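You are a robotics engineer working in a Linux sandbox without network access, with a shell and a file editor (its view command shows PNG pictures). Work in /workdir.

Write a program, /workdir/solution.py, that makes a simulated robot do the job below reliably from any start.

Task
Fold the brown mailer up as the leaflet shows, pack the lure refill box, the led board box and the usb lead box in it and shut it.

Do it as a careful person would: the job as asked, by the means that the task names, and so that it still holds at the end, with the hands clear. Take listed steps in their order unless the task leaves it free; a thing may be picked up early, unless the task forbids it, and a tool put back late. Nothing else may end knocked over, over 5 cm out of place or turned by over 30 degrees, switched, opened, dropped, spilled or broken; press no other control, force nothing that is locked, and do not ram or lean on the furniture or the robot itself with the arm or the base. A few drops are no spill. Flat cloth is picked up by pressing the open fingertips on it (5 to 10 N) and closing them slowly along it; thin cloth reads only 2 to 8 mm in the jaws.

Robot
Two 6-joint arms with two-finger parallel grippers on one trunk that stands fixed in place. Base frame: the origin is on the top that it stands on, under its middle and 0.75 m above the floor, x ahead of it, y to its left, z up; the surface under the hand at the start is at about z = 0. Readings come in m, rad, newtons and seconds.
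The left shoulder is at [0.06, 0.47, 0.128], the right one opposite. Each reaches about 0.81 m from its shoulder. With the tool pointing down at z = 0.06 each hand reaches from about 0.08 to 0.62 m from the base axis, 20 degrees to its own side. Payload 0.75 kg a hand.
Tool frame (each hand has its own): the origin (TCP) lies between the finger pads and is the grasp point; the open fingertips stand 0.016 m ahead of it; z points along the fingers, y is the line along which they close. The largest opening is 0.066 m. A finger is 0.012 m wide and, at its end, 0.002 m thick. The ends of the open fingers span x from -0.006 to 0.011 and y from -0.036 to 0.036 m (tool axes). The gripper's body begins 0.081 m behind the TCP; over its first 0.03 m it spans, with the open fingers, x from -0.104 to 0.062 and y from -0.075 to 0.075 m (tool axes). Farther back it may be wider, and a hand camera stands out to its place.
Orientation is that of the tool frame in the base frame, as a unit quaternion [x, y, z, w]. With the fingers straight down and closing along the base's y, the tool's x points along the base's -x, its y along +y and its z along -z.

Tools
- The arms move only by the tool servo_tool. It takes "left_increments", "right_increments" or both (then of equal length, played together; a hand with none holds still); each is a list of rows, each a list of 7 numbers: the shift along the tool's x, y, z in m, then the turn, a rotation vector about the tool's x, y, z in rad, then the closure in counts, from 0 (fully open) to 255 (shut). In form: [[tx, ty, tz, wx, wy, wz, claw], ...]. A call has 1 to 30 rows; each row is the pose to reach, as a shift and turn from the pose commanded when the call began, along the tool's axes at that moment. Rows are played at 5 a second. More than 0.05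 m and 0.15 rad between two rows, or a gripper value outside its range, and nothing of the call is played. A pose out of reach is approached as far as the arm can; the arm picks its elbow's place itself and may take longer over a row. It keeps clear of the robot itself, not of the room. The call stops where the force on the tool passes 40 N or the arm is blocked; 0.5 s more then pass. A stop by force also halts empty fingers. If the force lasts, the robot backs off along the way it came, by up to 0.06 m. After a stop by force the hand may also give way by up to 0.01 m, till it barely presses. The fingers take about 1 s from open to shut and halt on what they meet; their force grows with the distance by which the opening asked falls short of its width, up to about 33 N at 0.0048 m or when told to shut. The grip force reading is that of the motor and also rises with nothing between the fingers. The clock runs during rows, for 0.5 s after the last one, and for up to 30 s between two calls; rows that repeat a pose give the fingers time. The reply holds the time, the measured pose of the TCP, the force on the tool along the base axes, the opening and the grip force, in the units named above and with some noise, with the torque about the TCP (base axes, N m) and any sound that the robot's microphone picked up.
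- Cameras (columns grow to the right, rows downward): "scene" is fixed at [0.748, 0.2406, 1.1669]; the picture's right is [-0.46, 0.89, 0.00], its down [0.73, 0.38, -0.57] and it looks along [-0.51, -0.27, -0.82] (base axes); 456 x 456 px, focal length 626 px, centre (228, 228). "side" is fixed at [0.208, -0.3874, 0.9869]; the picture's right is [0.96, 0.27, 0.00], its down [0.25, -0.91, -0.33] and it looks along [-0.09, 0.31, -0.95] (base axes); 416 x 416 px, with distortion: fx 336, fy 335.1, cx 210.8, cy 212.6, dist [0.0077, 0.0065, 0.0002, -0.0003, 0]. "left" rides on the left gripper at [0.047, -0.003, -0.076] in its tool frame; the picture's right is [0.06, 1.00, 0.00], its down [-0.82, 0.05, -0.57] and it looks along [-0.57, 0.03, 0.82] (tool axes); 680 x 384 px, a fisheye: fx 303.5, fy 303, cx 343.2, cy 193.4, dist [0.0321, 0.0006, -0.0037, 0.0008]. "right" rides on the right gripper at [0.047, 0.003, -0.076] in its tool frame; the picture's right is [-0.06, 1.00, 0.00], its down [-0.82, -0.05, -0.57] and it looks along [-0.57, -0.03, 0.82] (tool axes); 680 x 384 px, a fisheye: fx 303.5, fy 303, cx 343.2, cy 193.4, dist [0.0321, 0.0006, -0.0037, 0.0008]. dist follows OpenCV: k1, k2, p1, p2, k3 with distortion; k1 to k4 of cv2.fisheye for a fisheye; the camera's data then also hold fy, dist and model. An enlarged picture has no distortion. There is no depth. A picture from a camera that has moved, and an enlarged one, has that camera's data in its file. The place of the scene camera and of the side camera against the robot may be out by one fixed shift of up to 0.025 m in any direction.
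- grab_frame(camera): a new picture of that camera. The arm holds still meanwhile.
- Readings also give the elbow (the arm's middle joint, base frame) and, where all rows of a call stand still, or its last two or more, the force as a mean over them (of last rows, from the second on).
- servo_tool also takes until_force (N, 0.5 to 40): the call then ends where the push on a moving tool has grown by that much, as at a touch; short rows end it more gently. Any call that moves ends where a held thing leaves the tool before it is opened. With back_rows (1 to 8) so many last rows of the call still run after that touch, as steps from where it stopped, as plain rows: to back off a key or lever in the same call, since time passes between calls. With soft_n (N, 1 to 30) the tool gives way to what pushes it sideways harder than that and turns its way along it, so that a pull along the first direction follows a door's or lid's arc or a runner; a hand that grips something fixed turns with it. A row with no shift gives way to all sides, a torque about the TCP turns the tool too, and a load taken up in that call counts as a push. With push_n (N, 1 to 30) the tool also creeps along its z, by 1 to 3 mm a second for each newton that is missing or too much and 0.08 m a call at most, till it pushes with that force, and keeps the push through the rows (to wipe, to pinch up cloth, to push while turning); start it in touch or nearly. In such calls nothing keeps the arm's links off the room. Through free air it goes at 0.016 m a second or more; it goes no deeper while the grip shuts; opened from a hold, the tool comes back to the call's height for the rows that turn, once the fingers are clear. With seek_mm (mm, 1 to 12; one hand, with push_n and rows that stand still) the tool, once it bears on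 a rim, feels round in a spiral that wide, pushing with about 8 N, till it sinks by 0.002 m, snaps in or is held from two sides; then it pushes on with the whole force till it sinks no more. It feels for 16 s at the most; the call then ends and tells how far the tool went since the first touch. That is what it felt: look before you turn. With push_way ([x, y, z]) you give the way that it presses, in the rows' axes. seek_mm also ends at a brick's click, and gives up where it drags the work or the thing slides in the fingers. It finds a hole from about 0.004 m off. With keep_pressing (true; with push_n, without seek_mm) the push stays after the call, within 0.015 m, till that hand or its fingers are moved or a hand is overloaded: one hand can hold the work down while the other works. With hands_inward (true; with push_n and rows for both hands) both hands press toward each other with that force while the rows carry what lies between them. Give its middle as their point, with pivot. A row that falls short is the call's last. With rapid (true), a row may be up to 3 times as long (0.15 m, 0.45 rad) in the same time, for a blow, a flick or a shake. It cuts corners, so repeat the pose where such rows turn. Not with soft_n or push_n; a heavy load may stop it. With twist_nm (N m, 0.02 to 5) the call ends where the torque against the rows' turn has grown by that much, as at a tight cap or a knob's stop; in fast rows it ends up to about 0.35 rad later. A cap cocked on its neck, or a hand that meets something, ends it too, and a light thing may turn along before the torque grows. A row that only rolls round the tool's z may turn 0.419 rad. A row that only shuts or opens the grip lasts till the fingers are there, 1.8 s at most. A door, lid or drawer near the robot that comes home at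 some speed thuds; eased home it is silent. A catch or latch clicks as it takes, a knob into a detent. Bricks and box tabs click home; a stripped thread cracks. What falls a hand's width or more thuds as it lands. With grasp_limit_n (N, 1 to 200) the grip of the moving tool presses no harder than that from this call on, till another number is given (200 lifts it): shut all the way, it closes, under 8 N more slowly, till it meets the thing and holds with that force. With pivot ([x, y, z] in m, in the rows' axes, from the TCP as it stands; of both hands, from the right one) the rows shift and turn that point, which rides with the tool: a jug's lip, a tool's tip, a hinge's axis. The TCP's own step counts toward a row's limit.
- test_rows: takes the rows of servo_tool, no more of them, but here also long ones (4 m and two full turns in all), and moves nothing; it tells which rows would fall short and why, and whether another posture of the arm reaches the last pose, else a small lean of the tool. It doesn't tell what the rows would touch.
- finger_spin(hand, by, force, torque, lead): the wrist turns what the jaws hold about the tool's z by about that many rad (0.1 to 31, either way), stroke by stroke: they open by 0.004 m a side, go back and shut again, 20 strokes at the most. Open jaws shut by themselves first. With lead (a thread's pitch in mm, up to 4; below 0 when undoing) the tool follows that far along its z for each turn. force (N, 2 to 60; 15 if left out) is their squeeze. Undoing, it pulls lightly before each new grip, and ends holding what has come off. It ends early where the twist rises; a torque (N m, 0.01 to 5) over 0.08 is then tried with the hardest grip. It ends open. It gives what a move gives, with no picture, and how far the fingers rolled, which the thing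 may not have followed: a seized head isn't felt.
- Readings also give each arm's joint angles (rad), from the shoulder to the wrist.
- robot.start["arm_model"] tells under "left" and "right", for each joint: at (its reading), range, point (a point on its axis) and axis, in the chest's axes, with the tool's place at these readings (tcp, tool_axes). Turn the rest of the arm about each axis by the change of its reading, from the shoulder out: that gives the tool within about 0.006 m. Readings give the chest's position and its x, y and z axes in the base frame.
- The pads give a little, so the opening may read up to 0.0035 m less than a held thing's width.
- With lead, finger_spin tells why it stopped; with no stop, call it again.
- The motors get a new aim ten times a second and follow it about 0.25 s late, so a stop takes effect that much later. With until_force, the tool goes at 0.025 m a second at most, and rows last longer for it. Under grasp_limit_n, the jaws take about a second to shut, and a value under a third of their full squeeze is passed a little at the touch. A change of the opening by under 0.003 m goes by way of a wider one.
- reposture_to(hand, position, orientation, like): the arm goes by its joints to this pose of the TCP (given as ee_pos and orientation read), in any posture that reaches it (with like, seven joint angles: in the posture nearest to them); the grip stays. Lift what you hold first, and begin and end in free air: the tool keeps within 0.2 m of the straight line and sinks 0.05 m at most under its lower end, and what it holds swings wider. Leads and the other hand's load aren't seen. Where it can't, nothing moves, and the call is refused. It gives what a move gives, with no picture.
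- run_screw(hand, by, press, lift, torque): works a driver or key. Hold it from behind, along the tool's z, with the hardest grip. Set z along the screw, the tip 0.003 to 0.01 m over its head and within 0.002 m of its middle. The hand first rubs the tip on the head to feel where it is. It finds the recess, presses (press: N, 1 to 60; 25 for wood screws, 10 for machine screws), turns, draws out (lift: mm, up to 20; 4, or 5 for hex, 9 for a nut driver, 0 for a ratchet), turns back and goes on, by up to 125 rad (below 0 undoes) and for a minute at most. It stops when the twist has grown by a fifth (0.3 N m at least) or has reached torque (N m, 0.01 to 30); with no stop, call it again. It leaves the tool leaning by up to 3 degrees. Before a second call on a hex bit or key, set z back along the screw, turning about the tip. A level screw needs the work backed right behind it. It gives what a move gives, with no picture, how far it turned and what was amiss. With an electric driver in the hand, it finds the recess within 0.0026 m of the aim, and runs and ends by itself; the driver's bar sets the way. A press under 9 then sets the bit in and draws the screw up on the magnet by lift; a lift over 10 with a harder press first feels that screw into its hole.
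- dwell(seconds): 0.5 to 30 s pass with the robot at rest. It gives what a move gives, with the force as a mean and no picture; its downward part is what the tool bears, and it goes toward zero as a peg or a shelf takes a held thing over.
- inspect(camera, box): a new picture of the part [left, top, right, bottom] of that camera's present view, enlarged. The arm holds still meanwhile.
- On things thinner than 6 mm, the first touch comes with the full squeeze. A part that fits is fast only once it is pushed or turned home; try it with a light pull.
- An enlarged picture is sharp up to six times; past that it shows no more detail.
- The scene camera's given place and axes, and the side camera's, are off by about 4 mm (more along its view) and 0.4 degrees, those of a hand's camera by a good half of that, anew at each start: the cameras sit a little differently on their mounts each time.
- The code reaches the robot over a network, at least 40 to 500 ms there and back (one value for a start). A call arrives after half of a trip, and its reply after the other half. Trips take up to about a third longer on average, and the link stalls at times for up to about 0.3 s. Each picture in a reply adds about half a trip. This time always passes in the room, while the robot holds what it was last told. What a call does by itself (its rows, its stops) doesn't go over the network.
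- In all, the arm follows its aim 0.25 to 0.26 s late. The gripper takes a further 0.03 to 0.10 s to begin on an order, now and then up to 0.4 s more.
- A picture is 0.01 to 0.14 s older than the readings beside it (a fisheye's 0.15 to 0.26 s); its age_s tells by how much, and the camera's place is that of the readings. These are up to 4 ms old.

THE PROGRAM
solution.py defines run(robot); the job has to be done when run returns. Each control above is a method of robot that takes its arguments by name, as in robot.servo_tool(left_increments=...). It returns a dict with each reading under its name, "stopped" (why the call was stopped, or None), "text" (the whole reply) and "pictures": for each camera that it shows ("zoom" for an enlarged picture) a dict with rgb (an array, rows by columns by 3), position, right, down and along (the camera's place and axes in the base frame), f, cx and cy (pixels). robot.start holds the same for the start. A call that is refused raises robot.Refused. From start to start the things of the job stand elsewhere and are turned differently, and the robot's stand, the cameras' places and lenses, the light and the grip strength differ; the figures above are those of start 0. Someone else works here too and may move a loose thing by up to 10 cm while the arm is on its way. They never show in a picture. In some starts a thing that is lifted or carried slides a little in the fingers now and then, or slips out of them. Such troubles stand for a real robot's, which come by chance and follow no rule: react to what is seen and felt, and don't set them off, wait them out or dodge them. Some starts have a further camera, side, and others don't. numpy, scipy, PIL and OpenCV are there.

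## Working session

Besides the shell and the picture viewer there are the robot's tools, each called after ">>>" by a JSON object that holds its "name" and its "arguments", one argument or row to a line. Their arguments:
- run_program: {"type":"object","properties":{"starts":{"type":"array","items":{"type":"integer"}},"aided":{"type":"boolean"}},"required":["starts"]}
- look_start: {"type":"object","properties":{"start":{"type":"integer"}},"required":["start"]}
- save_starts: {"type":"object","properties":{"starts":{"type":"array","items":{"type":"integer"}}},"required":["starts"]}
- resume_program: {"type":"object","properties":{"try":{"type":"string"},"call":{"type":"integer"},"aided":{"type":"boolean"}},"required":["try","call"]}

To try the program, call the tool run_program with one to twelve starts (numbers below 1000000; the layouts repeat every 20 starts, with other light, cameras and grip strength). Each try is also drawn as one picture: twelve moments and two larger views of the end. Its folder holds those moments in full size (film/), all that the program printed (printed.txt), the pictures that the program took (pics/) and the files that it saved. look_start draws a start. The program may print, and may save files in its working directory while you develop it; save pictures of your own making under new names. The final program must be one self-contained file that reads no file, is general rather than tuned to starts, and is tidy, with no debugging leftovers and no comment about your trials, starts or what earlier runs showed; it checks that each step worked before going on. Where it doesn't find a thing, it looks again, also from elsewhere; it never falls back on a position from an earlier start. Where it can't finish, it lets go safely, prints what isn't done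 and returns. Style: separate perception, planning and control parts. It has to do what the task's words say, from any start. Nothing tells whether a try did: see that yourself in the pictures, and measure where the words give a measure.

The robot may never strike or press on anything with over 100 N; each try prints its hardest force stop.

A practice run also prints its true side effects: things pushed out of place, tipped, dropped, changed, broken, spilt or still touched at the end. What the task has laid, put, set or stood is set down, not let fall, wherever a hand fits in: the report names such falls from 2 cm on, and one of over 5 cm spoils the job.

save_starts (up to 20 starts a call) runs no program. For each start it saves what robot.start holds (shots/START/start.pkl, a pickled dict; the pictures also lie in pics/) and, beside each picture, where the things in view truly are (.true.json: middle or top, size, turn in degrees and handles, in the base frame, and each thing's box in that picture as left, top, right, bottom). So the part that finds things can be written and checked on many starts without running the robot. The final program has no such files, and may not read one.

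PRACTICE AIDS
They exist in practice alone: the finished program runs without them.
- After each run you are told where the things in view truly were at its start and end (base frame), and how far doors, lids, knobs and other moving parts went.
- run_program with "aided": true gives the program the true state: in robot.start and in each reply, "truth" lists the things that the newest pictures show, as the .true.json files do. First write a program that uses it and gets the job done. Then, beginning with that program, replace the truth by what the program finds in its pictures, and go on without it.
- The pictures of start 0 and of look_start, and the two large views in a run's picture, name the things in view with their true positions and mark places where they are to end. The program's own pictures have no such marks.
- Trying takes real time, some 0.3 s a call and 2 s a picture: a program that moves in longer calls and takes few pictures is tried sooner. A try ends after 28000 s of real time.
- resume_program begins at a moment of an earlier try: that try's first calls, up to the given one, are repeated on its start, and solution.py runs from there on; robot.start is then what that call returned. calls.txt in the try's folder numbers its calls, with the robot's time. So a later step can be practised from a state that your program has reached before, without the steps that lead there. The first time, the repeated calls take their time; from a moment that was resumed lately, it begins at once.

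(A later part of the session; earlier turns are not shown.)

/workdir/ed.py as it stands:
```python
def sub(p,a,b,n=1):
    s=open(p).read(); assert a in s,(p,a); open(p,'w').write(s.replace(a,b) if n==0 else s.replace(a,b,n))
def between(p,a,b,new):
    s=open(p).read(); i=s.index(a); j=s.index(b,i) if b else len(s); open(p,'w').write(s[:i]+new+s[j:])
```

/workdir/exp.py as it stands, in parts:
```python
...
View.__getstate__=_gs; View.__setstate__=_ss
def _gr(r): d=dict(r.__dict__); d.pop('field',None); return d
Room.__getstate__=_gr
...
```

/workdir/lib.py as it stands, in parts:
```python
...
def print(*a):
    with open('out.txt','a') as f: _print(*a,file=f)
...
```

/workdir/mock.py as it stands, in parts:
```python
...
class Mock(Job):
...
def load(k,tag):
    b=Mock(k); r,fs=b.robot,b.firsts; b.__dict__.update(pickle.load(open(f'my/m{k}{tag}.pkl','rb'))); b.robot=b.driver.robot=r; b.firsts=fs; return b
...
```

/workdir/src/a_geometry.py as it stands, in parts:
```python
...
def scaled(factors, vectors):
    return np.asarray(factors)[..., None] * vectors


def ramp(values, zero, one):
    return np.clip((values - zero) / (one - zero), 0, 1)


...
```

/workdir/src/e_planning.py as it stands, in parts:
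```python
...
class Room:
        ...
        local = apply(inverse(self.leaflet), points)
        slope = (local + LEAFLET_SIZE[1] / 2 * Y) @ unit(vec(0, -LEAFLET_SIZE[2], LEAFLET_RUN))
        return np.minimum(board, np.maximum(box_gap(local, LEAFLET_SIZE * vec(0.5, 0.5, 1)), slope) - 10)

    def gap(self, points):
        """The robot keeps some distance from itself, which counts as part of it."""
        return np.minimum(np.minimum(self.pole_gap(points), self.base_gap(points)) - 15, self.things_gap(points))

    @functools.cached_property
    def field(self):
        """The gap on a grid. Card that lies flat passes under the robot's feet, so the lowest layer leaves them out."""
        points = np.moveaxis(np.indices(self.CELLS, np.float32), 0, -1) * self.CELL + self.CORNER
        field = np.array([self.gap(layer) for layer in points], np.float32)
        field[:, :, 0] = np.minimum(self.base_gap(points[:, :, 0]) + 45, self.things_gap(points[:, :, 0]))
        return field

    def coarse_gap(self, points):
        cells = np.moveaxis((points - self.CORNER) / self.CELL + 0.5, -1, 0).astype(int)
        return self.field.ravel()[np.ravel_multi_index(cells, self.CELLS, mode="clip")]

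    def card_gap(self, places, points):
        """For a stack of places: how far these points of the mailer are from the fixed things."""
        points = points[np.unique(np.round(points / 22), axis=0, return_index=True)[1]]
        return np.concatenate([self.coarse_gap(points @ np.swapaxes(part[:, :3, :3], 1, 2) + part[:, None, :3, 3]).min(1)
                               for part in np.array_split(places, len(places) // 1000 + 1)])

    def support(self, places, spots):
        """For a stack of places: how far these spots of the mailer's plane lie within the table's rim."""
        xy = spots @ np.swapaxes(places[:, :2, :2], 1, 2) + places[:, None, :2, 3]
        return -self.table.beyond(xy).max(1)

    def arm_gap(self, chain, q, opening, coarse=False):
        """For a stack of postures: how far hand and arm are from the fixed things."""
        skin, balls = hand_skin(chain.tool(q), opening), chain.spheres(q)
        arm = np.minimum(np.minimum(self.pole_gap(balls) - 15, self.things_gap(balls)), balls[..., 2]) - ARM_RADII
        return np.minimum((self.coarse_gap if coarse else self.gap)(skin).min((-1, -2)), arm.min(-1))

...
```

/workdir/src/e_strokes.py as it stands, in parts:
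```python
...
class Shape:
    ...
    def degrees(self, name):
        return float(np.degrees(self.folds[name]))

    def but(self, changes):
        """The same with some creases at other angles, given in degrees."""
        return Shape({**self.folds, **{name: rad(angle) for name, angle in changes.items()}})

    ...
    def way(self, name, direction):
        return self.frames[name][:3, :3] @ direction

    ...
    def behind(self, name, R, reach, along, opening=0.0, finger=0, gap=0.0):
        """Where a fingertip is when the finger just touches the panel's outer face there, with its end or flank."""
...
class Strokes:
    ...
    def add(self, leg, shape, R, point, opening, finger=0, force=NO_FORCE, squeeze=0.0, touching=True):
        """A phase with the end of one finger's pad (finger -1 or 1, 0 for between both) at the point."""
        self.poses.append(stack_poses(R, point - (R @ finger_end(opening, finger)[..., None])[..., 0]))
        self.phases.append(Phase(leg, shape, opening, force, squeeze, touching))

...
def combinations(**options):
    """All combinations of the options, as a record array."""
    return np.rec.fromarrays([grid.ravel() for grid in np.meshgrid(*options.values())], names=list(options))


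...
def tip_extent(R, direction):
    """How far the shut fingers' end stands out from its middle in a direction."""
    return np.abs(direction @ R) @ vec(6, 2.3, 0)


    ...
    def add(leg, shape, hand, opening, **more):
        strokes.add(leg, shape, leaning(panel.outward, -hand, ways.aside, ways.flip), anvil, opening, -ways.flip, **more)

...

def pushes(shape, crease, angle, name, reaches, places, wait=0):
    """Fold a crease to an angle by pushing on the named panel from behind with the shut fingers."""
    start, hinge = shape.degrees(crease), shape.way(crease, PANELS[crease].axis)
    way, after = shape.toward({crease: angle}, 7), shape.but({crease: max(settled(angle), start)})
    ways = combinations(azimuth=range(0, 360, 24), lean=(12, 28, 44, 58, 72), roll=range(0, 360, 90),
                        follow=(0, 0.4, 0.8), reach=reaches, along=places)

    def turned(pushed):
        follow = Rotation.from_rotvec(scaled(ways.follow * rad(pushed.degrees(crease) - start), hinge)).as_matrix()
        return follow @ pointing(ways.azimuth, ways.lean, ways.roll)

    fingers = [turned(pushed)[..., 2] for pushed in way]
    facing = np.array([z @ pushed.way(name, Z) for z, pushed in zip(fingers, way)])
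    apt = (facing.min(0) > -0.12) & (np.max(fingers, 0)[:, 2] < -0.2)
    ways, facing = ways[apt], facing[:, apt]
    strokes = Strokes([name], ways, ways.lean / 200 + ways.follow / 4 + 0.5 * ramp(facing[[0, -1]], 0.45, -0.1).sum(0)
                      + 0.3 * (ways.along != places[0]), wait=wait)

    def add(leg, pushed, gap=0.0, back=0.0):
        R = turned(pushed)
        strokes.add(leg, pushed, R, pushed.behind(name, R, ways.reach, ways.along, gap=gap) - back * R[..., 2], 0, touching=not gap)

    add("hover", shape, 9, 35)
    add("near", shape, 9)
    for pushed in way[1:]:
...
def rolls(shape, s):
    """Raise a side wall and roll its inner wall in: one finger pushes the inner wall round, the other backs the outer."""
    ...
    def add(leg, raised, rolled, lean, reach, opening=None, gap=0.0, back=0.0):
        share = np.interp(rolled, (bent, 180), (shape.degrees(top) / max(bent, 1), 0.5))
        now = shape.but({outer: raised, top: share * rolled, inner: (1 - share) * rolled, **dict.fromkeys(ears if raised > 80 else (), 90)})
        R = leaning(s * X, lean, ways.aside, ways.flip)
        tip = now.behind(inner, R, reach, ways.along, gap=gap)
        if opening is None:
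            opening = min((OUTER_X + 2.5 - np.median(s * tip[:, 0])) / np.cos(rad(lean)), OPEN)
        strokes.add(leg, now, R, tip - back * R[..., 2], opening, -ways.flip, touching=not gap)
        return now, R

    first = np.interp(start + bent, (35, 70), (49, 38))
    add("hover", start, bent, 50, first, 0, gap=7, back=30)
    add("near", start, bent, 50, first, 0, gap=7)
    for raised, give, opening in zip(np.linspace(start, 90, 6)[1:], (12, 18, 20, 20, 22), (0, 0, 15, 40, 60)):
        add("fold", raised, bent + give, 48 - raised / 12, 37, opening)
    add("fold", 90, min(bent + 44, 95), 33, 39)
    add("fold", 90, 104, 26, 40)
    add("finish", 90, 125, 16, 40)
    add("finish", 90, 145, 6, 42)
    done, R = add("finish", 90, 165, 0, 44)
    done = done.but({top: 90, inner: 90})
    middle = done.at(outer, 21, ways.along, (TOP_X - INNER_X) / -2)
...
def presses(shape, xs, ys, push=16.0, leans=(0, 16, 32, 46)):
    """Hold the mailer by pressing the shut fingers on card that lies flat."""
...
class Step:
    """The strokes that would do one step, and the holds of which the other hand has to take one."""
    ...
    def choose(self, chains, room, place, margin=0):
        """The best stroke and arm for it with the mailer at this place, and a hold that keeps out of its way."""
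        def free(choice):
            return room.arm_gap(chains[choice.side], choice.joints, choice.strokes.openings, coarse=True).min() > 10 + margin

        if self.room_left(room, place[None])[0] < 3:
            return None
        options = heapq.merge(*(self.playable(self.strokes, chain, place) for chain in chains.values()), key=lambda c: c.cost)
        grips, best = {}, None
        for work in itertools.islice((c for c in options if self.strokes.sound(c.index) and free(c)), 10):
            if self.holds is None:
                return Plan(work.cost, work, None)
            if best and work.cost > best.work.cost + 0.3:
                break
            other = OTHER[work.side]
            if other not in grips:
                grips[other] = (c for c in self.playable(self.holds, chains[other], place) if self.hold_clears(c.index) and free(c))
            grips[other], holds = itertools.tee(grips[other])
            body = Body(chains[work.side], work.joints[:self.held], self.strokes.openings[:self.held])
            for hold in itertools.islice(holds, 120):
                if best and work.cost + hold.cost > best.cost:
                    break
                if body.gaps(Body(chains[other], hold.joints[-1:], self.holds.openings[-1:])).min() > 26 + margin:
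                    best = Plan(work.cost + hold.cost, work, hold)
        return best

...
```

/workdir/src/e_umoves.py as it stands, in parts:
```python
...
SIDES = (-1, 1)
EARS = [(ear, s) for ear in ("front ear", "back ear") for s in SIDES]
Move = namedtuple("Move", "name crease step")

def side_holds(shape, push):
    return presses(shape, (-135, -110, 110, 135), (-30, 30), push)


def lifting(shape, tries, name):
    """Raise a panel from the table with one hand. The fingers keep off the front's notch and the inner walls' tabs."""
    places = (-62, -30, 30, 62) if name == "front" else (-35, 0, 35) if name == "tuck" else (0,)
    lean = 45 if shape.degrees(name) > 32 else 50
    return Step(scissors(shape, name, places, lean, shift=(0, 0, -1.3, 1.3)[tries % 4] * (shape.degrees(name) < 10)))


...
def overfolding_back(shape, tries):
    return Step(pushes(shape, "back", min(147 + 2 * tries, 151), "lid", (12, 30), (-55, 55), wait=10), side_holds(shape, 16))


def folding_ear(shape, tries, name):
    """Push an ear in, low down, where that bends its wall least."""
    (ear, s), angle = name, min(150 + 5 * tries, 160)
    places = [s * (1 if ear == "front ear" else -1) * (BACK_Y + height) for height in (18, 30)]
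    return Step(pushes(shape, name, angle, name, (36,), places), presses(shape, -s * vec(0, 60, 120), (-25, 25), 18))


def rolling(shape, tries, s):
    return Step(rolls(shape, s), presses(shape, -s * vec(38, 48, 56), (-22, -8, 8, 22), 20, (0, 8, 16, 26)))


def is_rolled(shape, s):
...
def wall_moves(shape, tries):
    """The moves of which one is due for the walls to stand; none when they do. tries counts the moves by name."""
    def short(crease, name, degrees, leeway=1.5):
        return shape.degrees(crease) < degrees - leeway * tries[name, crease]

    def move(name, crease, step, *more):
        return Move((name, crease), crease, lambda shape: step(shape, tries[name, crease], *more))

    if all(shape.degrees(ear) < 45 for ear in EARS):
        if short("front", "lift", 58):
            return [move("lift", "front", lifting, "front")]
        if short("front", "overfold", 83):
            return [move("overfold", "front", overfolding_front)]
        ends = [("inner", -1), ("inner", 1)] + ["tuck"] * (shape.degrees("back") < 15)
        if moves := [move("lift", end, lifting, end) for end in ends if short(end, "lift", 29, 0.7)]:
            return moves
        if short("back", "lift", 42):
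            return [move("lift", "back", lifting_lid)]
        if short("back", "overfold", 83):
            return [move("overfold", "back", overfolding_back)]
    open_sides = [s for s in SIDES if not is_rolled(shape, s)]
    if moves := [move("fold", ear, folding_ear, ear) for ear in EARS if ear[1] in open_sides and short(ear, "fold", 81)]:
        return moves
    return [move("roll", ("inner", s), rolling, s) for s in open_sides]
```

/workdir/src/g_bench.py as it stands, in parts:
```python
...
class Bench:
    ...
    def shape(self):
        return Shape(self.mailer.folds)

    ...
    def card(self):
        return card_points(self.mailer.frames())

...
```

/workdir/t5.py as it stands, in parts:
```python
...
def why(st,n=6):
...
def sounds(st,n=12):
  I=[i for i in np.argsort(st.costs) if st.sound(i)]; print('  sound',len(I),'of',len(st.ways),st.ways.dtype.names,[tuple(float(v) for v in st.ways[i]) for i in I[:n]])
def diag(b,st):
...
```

```bash
cd /workdir && python3 - <<'E'
from ed import *
p='src/e_strokes.py'
sub(p,'def pushes(shape, crease, angle, name, reaches, places, wait=0):','def pushes(shape, crease, angle, name, reach, places, leans, wait=0):')
sub(p,'''    ways = combinations(azimuth=range(0, 360, 24), lean=(12, 28, 44, 58, 72), roll=range(0, 360, 90),
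                        follow=(0, 0.4, 0.8), reach=reaches, along=places)
''','''    ways = combinations(azimuth=range(0, 360, 15), lean=leans, roll=range(0, 360, 45), follow=(0, 0.25, 0.5), along=places)
''')
sub(p,"apt = (facing.min(0) > -0.12)","apt = (facing.min(0) > -0.3)")
sub(p,'''0.5 * ramp(facing[[0, -1]], 0.45, -0.1).sum(0)
                      + 0.3 * (ways.along != places[0]), wait=wait)''','''0.5 * ramp(facing[[0, -1]], 0.3, -0.3).sum(0), wait=wait)''')
sub(p,"pushed.behind(name, R, ways.reach, ways.along, gap=gap)","pushed.behind(name, R, reach, ways.along, gap=gap)")
sub(p,'''        tip = now.behind(inner, R, reach, ways.along, gap=gap)
''','''        tip, outward = now.behind(inner, R, reach, ways.along, gap=gap), now.way(inner, s * X)
        tip += scaled(np.maximum(tip_extent(R, Z) + 3 - tip[:, 2], 0) / max(outward[2], 0.3), outward)
''')
sub(p,'''    add("hover", start, bent, 50, first, 0, gap=7, back=30)
    add("near", start, bent, 50, first, 0, gap=7)
''','''    add("hover", start, bent, 55, first, 0, gap=4, back=30)
    add("near", start, bent, 55, first, 0, gap=4)
''')
p='src/e_umoves.py'
between(p,'def side_holds','def lifting(','''def side_holds(shape, push):
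    """Holds on the flat side walls, far enough back to keep the floor from tipping over its front edge."""
    return presses(shape, (-158, -145, -115, 115, 145, 158), (0, 24, 46), push, (0, 24, 36, 48))


''')
sub(p,"lean = 45 if shape.degrees(name) > 32 else 50","lean = 45 if shape.degrees(name) > 32 else 52")
sub(p,'"lid", (12, 30), (-55, 55), wait=10)','"lid", 22, (-58, 58), (44, 58, 72), wait=10)')
between(p,'def folding_ear','def rolling','''def folding_ear(shape, tries, name):
    """Push an ear well in; the side wall does the rest as it rises. A back ear has to be reached round the lid's wing."""
    ear, s = name
    if ear == "front ear":
        strokes = pushes(shape, name, min(135 + 8 * tries, 155), name, 38, [s * (BACK_Y + 24)], (12, 26, 40, 54))
    else:
        strokes = pushes(shape, name, min(125 + 6 * tries, 137), name, 44, [-s * (BACK_Y + 39)], (36, 43, 50, 58))
    return Step(strokes, presses(shape, -s * vec(0, 60, 120), (-25, 25), 18))


''')
sub(p,'''if short(end, "lift", 29, 0.7)]:''','''if short(end, "lift", 29 if end == "tuck" else 18, 0.4)]:''')
sub(p,'''    if moves := [move("fold", ear, folding_ear, ear) for ear in EARS if ear[1] in open_sides and short(ear, "fold", 81)]:
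        return moves
''','''    loose = [ear for ear in EARS if ear[1] in open_sides and short(ear, "fold", 62)]
    if loose:
        return [move("fold", ear, folding_ear, ear) for ear in loose if ear[0] == "back ear" or ("back ear", ear[1]) not in loose]
''')
sub(p,'for ear in ("front ear", "back ear")','for ear in ("back ear", "front ear")')
E
cat > t6.py <<'E'
from t5 import *
b=load(8,'')
S1=b.shape.but({('inner',-1):22,('inner',1):22,'back':86,'lid':0,**dict.fromkeys(EARS,70)})
for tf,bk in((15,86),(25,88),(5,82)):
  st=rolls(S1.but({'tuck':tf,'back':bk}),1); why(st); sounds(st,30)
E
python3 t6.py; export OMP_NUM_THREADS=1; (V=1 timeout 500 python3 mock.py 8 > my/a.txt 2>&1 &  V=1 timeout 500 python3 mock.py 0 > my/b.txt 2>&1; wait); cat my/a.txt my/b.txt
```

```text
  why [('1near table', 70), ('0hover table', 40), ('14leave P tuck', 28), ('10finish P tuck', 27), ('9finish P tuck', 23), ('11finish P tuck', 22)]
  sound 0 of 70 ('along', 'aside', 'flip') []
  why [('1near table', 70), ('0hover table', 40), ('14leave P tuck', 33), ('10finish P tuck', 28), ('7fold P tuck', 27), ('9finish P tuck', 27)]
  sound 0 of 70 ('along', 'aside', 'flip') []
  why [('1near table', 70), ('0hover table', 40), ('10finish P tuck', 23), ('11finish P tuck', 19), ('14leave P tuck', 18), ('14leave m tuck', 18)]
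  sound 0 of 70 ('along', 'aside', 'flip') []
 plan ('lift', 'front') 0.2 R:alo=62,asi=0,fli=1 1s t=6
 plan ('lift', 'front') 0.27 R:alo=62,asi=0,fli=1 0s t=23
 plan ('lift', 'front') 0.62 L:alo=30,asi=16,fli=1 0s t=40
 plan ('overfold', 'front') 0.0 R:alo=0,asi=0,fli=1 0s t=64
 plan ('lift', ('inner', 1)) 1.01 R:alo=0,asi=-16,fli=-1 0s t=86
 plan ('lift', 'tuck') 0.0 R:alo=35,asi=0,fli=-1 0s t=104
 plan ('lift', 'tuck') 0.0 R:alo=35,asi=0,fli=-1 0s t=122
 slide L:alo=40,asi=0,fli=1 [ 206.  -16. -109.] -> [ 246.  104. -119.] 7
 plan ('lift', ('inner', -1)) 0.47 L:alo=0,asi=16,fli=1 2s t=160
 slide L:alo=40,asi=0,fli=-1 [ 246.  104. -119.] -> [226. 124. -49.] 8
 plan ('lift', 'back') 0.33 L:alo=-40,asi=0,fli=1 R:x=145,y=0,azi=330,lea=24,rol=45 2s t=195
 plan ('overfold', 'back') 0.81 L:azi=105,lea=72,rol=225,fol=0,alo=58 R:x=158,y=0,azi=0,lea=36,rol=315 1s t=233
 plan ('fold', ('back ear', 1)) 1.41 R:azi=345,lea=36,rol=225,fol=0.25,alo=-95.5 L:x=-120,y=-25,azi=0,lea=0,rol=270 0s t=260
 plan ('fold', ('front ear', 1)) 0.37 R:azi=345,lea=26,rol=180,fol=0,alo=80.5 L:x=-120,y=-25,azi=0,lea=0,rol=270 0s t=293
 slide R:alo=-40,asi=0,fli=1 [226. 124. -49.] -> [286.  44. -29.] 5
 plan ('fold', ('back ear', -1)) 0.77 L:azi=195,lea=43,rol=135,fol=0.25,alo=95.5 R:x=60,y=-25,azi=0,lea=0,rol=0 3s t=332
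 plan ('fold', ('front ear', -1)) 0.8 L:azi=300,lea=12,rol=90,fol=0,alo=-80.5 R:x=120,y=-25,azi=330,lea=16,rol=45 1s t=359
8 TROUBLE the arms cannot get at the mailer to roll ('inner', -1) | FW=86 BW=83 L=4 TF=15 LFE=76 LBE=70 LIW=24 RFE=76 RBE=70 RIW=24 [286.  44. -29.] slides 3 sim 383 cpu 18 0.2 0.3 0.6 0.0 1.0 0.0 0.0 0.5 0.3 0.8 1.4 0.4 0.8 0.8
0 TROUBLE the arms cannot get at the mailer to lift front |  [  86. -189.   33.] slides 0 sim 7 cpu 1
```

```bash
cd /workdir && python3 - <<'E'
from ed import *
p='src/e_strokes.py'
sub(p,'''    add("hover", start, bent, 55, first, 0, gap=4, back=30)
    add("near", start, bent, 55, first, 0, gap=4)
''','''    add("hover", start, bent, 45, first, 0, gap=4, back=30)
    add("near", start, bent, 45, first, 0, gap=4)
''')
p='src/e_planning.py'
between(p,'    @functools.cached_property\n    def field','    def support','''    @functools.cached_property
    def fields(self):
        """The gap on a grid, for a hand and for card. Card that lies flat passes under the robot's feet."""
        points = np.moveaxis(np.indices(self.CELLS, np.float32), 0, -1) * self.CELL + self.CORNER
        pole, base, things = (np.array([gap(layer) for layer in points], np.float32)
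                              for gap in (self.pole_gap, self.base_gap, self.things_gap))
        for_hand = np.minimum(np.minimum(pole, base) - 15, things)
        pole[:, :, 0], base[:, :, 0] = np.inf, base[:, :, 0] + 45
        return {"hand": for_hand, "card": np.minimum(np.minimum(pole, base), things)}

    def coarse_gap(self, points, of="hand"):
        cells = np.moveaxis((points - self.CORNER) / self.CELL + 0.5, -1, 0).astype(int)
        return self.fields[of].ravel()[np.ravel_multi_index(cells, self.CELLS, mode="clip")]

    def card_gap(self, places, points):
        """For a stack of places: how far these points of the mailer are from the fixed things."""
        points = points[np.unique(np.round(points / 22), axis=0, return_index=True)[1]]
        return np.concatenate([self.coarse_gap(points @ np.swapaxes(part[:, :3, :3], 1, 2) + part[:, None, :3, 3], "card").min(1)
                               for part in np.array_split(places, len(places) // 1000 + 1)])

''')
sub('exp.py',"d.pop('field',None)","d.pop('fields',None)")
E
cat > t6.py <<'E'
from t5 import *
for k in (0,1,4,5,6,7,10,13,15):
    b=Mock(k); print(k,end=''); st=lifting(b.shape,0,'front'); P=b.mailer.place[None]; print(b.room.card_gap(P,st.moving),b.room.support(P,PANELS['floor'].outline),end=''); diag(b,st)
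E
python3 t6.py
```

```text
0[15.69] [165.14]  room [15.69]   left work 0 0 []    right work 31 24 [(0.06, 'R:alo=-62,asi=0,fli=-1')] 
1[80.4] [252.79]  room [80.4]   left work 0 0 []    right work 38 16 [(0.15, 'R:alo=-62,asi=0,fli=-1')] 
4[120.71] [103.23]  room [120.71]   left work 5 5 [(0.62, 'L:alo=-62,asi=-16,fli=1')]    right work 14 14 [(0.33, 'R:alo=-62,asi=0,fli=-1')] 
5[55.9] [185.98]  room [55.9]   left work 3 0 []    right work 16 9 [(0.0, 'R:alo=-30,asi=0,fli=-1')] 
6[9.88] [120.12]  room [9.88]   left work 0 0 []    right work 17 14 [(0.0, 'R:alo=-62,asi=0,fli=-1')] 
7[7.88] [142.5]  room [7.88]   left work 0 0 []    right work 26 10 [(0.47, 'R:alo=-62,asi=-16,fli=-1')] 
10[9.88] [178.]  room [9.88]   left work 3 0 []    right work 15 6 [(0.71, 'R:alo=30,asi=0,fli=-1')] 
13[10.19] [140.82]  room [10.19]   left work 0 0 []    right work 30 11 [(0.47, 'R:alo=-62,asi=-16,fli=-1')] 
15[30.52] [174.32]  room [30.52]   left work 0 0 []    right work 36 12 [(0.51, 'R:alo=-62,asi=-16,fli=-1')] 
```

```bash
cd /workdir && sed -i 's/if self.room_left(room, place\[None\])\[0\] < 3:/if self.room_left(room, place[None])[0] < -3:/' src/e_strokes.py && export OMP_NUM_THREADS=1; (timeout 560 python3 mock.py 8 2 3 9 11 12 14 16 17 18 19 > my/a.txt 2>&1 &  timeout 560 python3 mock.py 0 1 4 5 6 7 10 13 15 > my/b.txt 2>&1; wait); cat my/a.txt my/b.txt
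```

```text
8 ok [266.  64.  81.] slides 3 sim 479 cpu 24 0.2 0.3 0.6 0.0 1.0 0.0 0.0 0.4 0.9 0.8 0.9 1.9 0.3 1.0 0.1 0.2
2 ok [251.  68.  80.] slides 3 sim 487 cpu 35 0.0 0.0 0.0 0.0 1.1 0.9 0.0 0.0 0.6 0.8 0.8 1.3 0.4 0.3 0.2 0.2
3 TROUBLE the arms cannot get at the mailer to lift front | FW=39 [110. 164. -72.] slides 0 sim 40 cpu 1 0.2 0.1
9 TROUBLE the arms cannot get at the mailer to lift front | FW=39 [167.  85. -85.] slides 0 sim 39 cpu 2 1.0 1.1
11 ok [282.  35.  77.] slides 5 sim 486 cpu 35 0.0 0.0 0.0 0.0 0.6 0.0 0.0 0.4 0.3 0.8 1.2 0.4 0.8 0.7 0.1 0.1
12 TROUBLE the arms cannot get at the mailer to lift front |  [ 172.   97. -118.] slides 0 sim 6 cpu 1
14 ok [223.  61.  76.] slides 5 sim 496 cpu 30 0.0 0.0 0.0 0.0 0.4 0.8 0.0 0.0 0.4 0.8 1.2 0.4 0.8 0.8 0.3 0.2
16 TROUBLE the arms cannot get at the mailer to lift front | FW=39 [184.  79. -71.] slides 0 sim 39 cpu 2 1.1 1.1
17 ok [239.  77.  79.] slides 5 sim 494 cpu 30 0.0 0.0 0.0 0.0 1.0 0.0 0.0 0.4 0.3 0.8 1.2 0.4 0.8 0.6 0.2 0.2
18 TROUBLE the arms cannot get at the mailer to lift front |  [ 170.   66. -108.] slides 0 sim 6 cpu 1
19 ok [280.   2.  76.] slides 6 sim 537 cpu 35 0.1 0.2 0.1 0.0 0.5 1.7 0.0 0.0 0.4 0.8 0.8 0.6 0.4 0.6 0.1 0.1
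0 ok [ 286.  -69. -137.] slides 7 sim 528 cpu 23 0.1 0.5 0.5 0.0 1.1 0.5 0.0 0.0 0.7 0.8 0.7 0.6 0.9 0.8 1.1 1.4
1 TROUBLE the arms cannot get at the mailer to lift back | FW=86 TF=39 LIW=24 RIW=24 [ 271. -184.  101.] slides 2 sim 191 cpu 7 0.1 0.9 1.2 0.4 0.7 1.0 0.0 0.0
4 ok [  89. -110.   32.] slides 5 sim 509 cpu 29 0.3 0.4 0.4 0.4 1.3 0.1 0.0 0.4 0.3 0.8 1.2 0.4 0.8 0.4 0.2 0.2
5 ok [ 211. -123.  111.] slides 7 sim 562 cpu 45 0.0 0.0 0.0 0.0 0.6 0.9 0.1 0.1 1.0 0.7 0.7 0.4 0.4 0.3 0.2 2.0
6 ok [ 263. -106.   82.] slides 9 sim 606 cpu 50 0.0 0.2 0.2 0.0 0.4 0.4 0.7 0.6 1.3 0.7 0.9 0.5 2.7 1.1 0.5 1.0
   OUT OF RANGE right
7 ok [ 273.  -31. -140.] slides 6 sim 512 cpu 24 0.5 0.4 0.5 0.2 0.4 0.8 0.0 0.0 0.7 0.9 0.6 0.5 1.0 0.9 1.6 1.1
10 ok [ 164. -101.   39.] slides 6 sim 510 cpu 29 0.7 0.8 0.6 0.2 0.4 0.4 0.1 0.1 1.1 0.9 0.8 0.7 1.3 1.1 1.6 0.2
13 TROUBLE the arms cannot get at the mailer to roll ('inner', 1) | FW=86 BW=83 L=4 TF=15 LFE=90 LBE=90 LOW=90 LWT=90 LIW=90 RFE=76 RBE=70 RIW=24 [ 175. -149.  108.] slides 5 sim 476 cpu 22 0.5 0.4 0.5 0.2 0.4 0.5 0.5 0.5 0.4 0.9 0.6 0.5 0.8 0.9 0.3
15 ok [ 197. -115.  110.] slides 4 sim 503 cpu 27 0.5 0.4 0.6 0.2 0.4 0.4 0.6 0.5 0.5 0.9 1.5 0.5 0.7 0.3 0.2 2.0
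```

```bash
cd /workdir; ls; wc -l src/*.py
```

```text
__pycache__
ctl.py
dev.py
ed.py
exp.py
harness.py
id1.py
lib.py
mock.py
my
o
ortho.py
pics
runs
shots
solution.py
src
start0
t1.py
t2.py
t3.py
t4.py
t5.py
t6.py
t7.py
t8.py
t9.py
   116 src/a_geometry.py
    87 src/b_mailer.py
   173 src/c_robot.py
   507 src/d_vision.py
   194 src/e_planning.py
   401 src/e_strokes.py
    76 src/e_tslides.py
    83 src/e_umoves.py
   140 src/f_control.py
   222 src/g_bench.py
   118 src/h_job.py
  2117 total
```

```bash
cd /workdir; cat src/a_*.py src/b_*.py
```

```text
"""Fold a roll-end mailer from its flat blank, pack three small boxes in it and shut it.

Lengths are in millimetres and angles in radians, unless a name or call says degrees.
Poses are 4 x 4 matrices in the robot's base frame.
"""
import functools
import heapq
import itertools
from collections import Counter, namedtuple

import cv2
import numpy as np
from scipy import ndimage, optimize, sparse
from scipy.sparse import csgraph
from scipy.spatial.distance import cdist
from scipy.spatial.transform import Rotation

# ======================================================================================
# Geometry
# ======================================================================================

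X, Y, Z = np.eye(3)
rad = np.radians


def vec(*values):
    return np.array(values, float)


def unit(v):
    v = np.asarray(v, float)
    return v / (np.linalg.norm(v, axis=-1, keepdims=True) + 1e-12)


def scaled(factors, vectors):
    return np.asarray(factors)[..., None] * vectors


def ramp(values, zero, one):
    return np.clip((values - zero) / (one - zero), 0, 1)


def wrap(angle):
    return (angle + np.pi) % (2 * np.pi) - np.pi


def turn(rotvec):
    """Rotation matrix of a rotation vector."""
    return cv2.Rodrigues(np.asarray(rotvec, float))[0]


def rotvec(R):
    return Rotation.from_matrix(R[:3, :3]).as_rotvec()


def pose(R=np.eye(3), p=(0, 0, 0)):
    T = np.eye(4)
    T[:3, :3] = R
    T[:3, 3] = p
    return T


def planar(x, y, yaw):
    return pose(turn(Z * yaw), (x, y, 0))


def heading(T):
    return np.arctan2(T[1, 0], T[0, 0])


def inverse(T):
    return pose(T[:3, :3].T, -T[:3, :3].T @ T[:3, 3])


def apply(T, points):
    return np.asarray(points, float) @ T[:3, :3].T + T[:3, 3]


def about(point, axis, angle):
    """The motion that turns space about a line."""
    R = turn(np.asarray(axis) * angle)
    return pose(R, point - R @ point)


def nudged(T, step):
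    """T shifted by step[:3] and turned about its own origin by step[3:], in base axes."""
    return pose(turn(step[3:]) @ T[:3, :3], T[:3, 3] + step[:3])


def blend(A, B, share):
    return nudged(A, share * difference(A, B))


def difference(A, B):
    return np.concatenate([B[:3, 3] - A[:3, 3], rotvec(B[:3, :3] @ A[:3, :3].T)])


def axes(z, y):
    """Orientation with this z axis and its y axis as near to y as can be."""
    z = unit(z)
    y = unit(y - z * (y @ z))
    return np.column_stack([np.cross(y, z), y, z])


class Polygon:
    """A convex figure in the plane."""

    def __init__(self, points):
        self.outline = cv2.convexHull(np.array(points, np.float32))[:, 0].astype(float)
        sides = unit(np.roll(self.outline, -1, 0) - self.outline)
        self.normals = np.column_stack([sides[:, 1], -sides[:, 0]])
        self.offsets = np.sum(self.normals * self.outline, 1)

    def beyond(self, xy):
        """How far points lie outside it (negative inside)."""
        return (xy @ self.normals.T - self.offsets).max(-1)


# ======================================================================================
# The mailer: a tree of stiff panels joined by creases
# ======================================================================================
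# Mailer frame: origin under the middle of the floor, x to the right, y toward the lid.

CARD = 3.0
FRONT_Y, BACK_Y, LID_Y, TUCK_Y, TUCK_END = -56.5, 56.5, 119.5, 229.1, 285.4
OUTER_X, TOP_X, INNER_X, INNER_END = 93.3, 156.5, 163.2, 223.7
EAR_X, EAR_END, WING_X, WING_END = 90.0, 142.0, 82.0, 135.8
WALL = 63.0


class Panel(Polygon):
    """A convex piece of card, given where it lies in the flat blank."""

    def __init__(self, parent, hinge, outward, outline):
        super().__init__(outline)
        self.parent = parent
        self.hinge = vec(*hinge, CARD / 2)
        self.outward = vec(*outward, 0)
        self.axis = np.cross(self.outward, Z)
        self.length = np.max((self.outline - hinge) @ outward)


def make_panels():
    def both_x(half):
        return half + [(-x, y) for x, y in half[::-1]]

    def both_y(half):
        return half + [(x, -y) for x, y in half[::-1]]

    panels = {
        "floor": Panel(None, (0, 0), (0, 1), both_x([(OUTER_X, FRONT_Y), (OUTER_X, BACK_Y)])),
        "front": Panel("floor", (0, FRONT_Y), (0, -1), both_x([(EAR_X, FRONT_Y), (EAR_X, FRONT_Y - WALL)])),
        "back": Panel("floor", (0, BACK_Y), (0, 1), both_x([(EAR_X, BACK_Y), (EAR_X, LID_Y)])),
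        "lid": Panel("back", (0, LID_Y), (0, 1), both_x([(WING_X, LID_Y), (WING_X, TUCK_Y)])),
        "tuck": Panel("lid", (0, TUCK_Y), (0, 1), both_x(
            [(77.2, TUCK_Y), (77.2, 263.5), (75.5, 272), (70.7, 279), (63.5, 283.7), (55, TUCK_END)])),
    }
    ear = [(EAR_X, 60.3), (138, 60.3), (EAR_END, 64), (EAR_END, 101.5), (117.5, 115.5), (EAR_X, 117.3)]
    wing = [(WING_X, 122), (90, 123), (98, 126.5), (109, 134), (118, 143), (127, 154), (WING_END, 168),
            (WING_END, 203), (WING_X, 221.5)]
    for s in (-1, 1):
        def add(name, parent, x, outline):
            panels[name, s] = Panel(parent, (s * x, 0), (s, 0), [(s * u, v) for u, v in outline])

        add("front ear", "front", EAR_X, [(x, -y) for x, y in ear])
        add("back ear", "back", EAR_X, ear)
        add("wing", "lid", WING_X, wing)
        add("outer", "floor", OUTER_X, both_y([(OUTER_X, 57.5), (TOP_X, 57.5)]))
        add("top", ("outer", s), TOP_X, both_y([(TOP_X, 53.7), (INNER_X, 53.7)]))
        add("inner", ("top", s), INNER_X, both_y([(INNER_X, 53.7), (INNER_END, 50.7)]))
    return panels


PANELS = make_panels()
NAMES = list(PANELS)
CREASES = NAMES[1:]


class Mailer:
    """Where the mailer stands and how far each crease is folded."""

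    def __init__(self, place, folds=None):
        self.place = place
        self.folds = dict(folds or dict.fromkeys(CREASES, 0.0))

    def folded(self, changes):
        return Mailer(self.place, {**self.folds, **changes})

    def moved(self, place):
        return Mailer(place, self.folds)

    def offset(self, other):
        """About how far the other stands from this one, at the floor's corners."""
        step = difference(self.place, other.place)
        return np.linalg.norm(step[:3]) + 100 * np.linalg.norm(step[3:])

    def frames(self):
        """For each panel, the motion from the flat blank to where it is now."""
        frames = {"floor": self.place}
        for name in CREASES:
            panel = PANELS[name]
            frames[name] = frames[panel.parent] @ about(panel.hinge, panel.axis, self.folds[name])
        return frames
```

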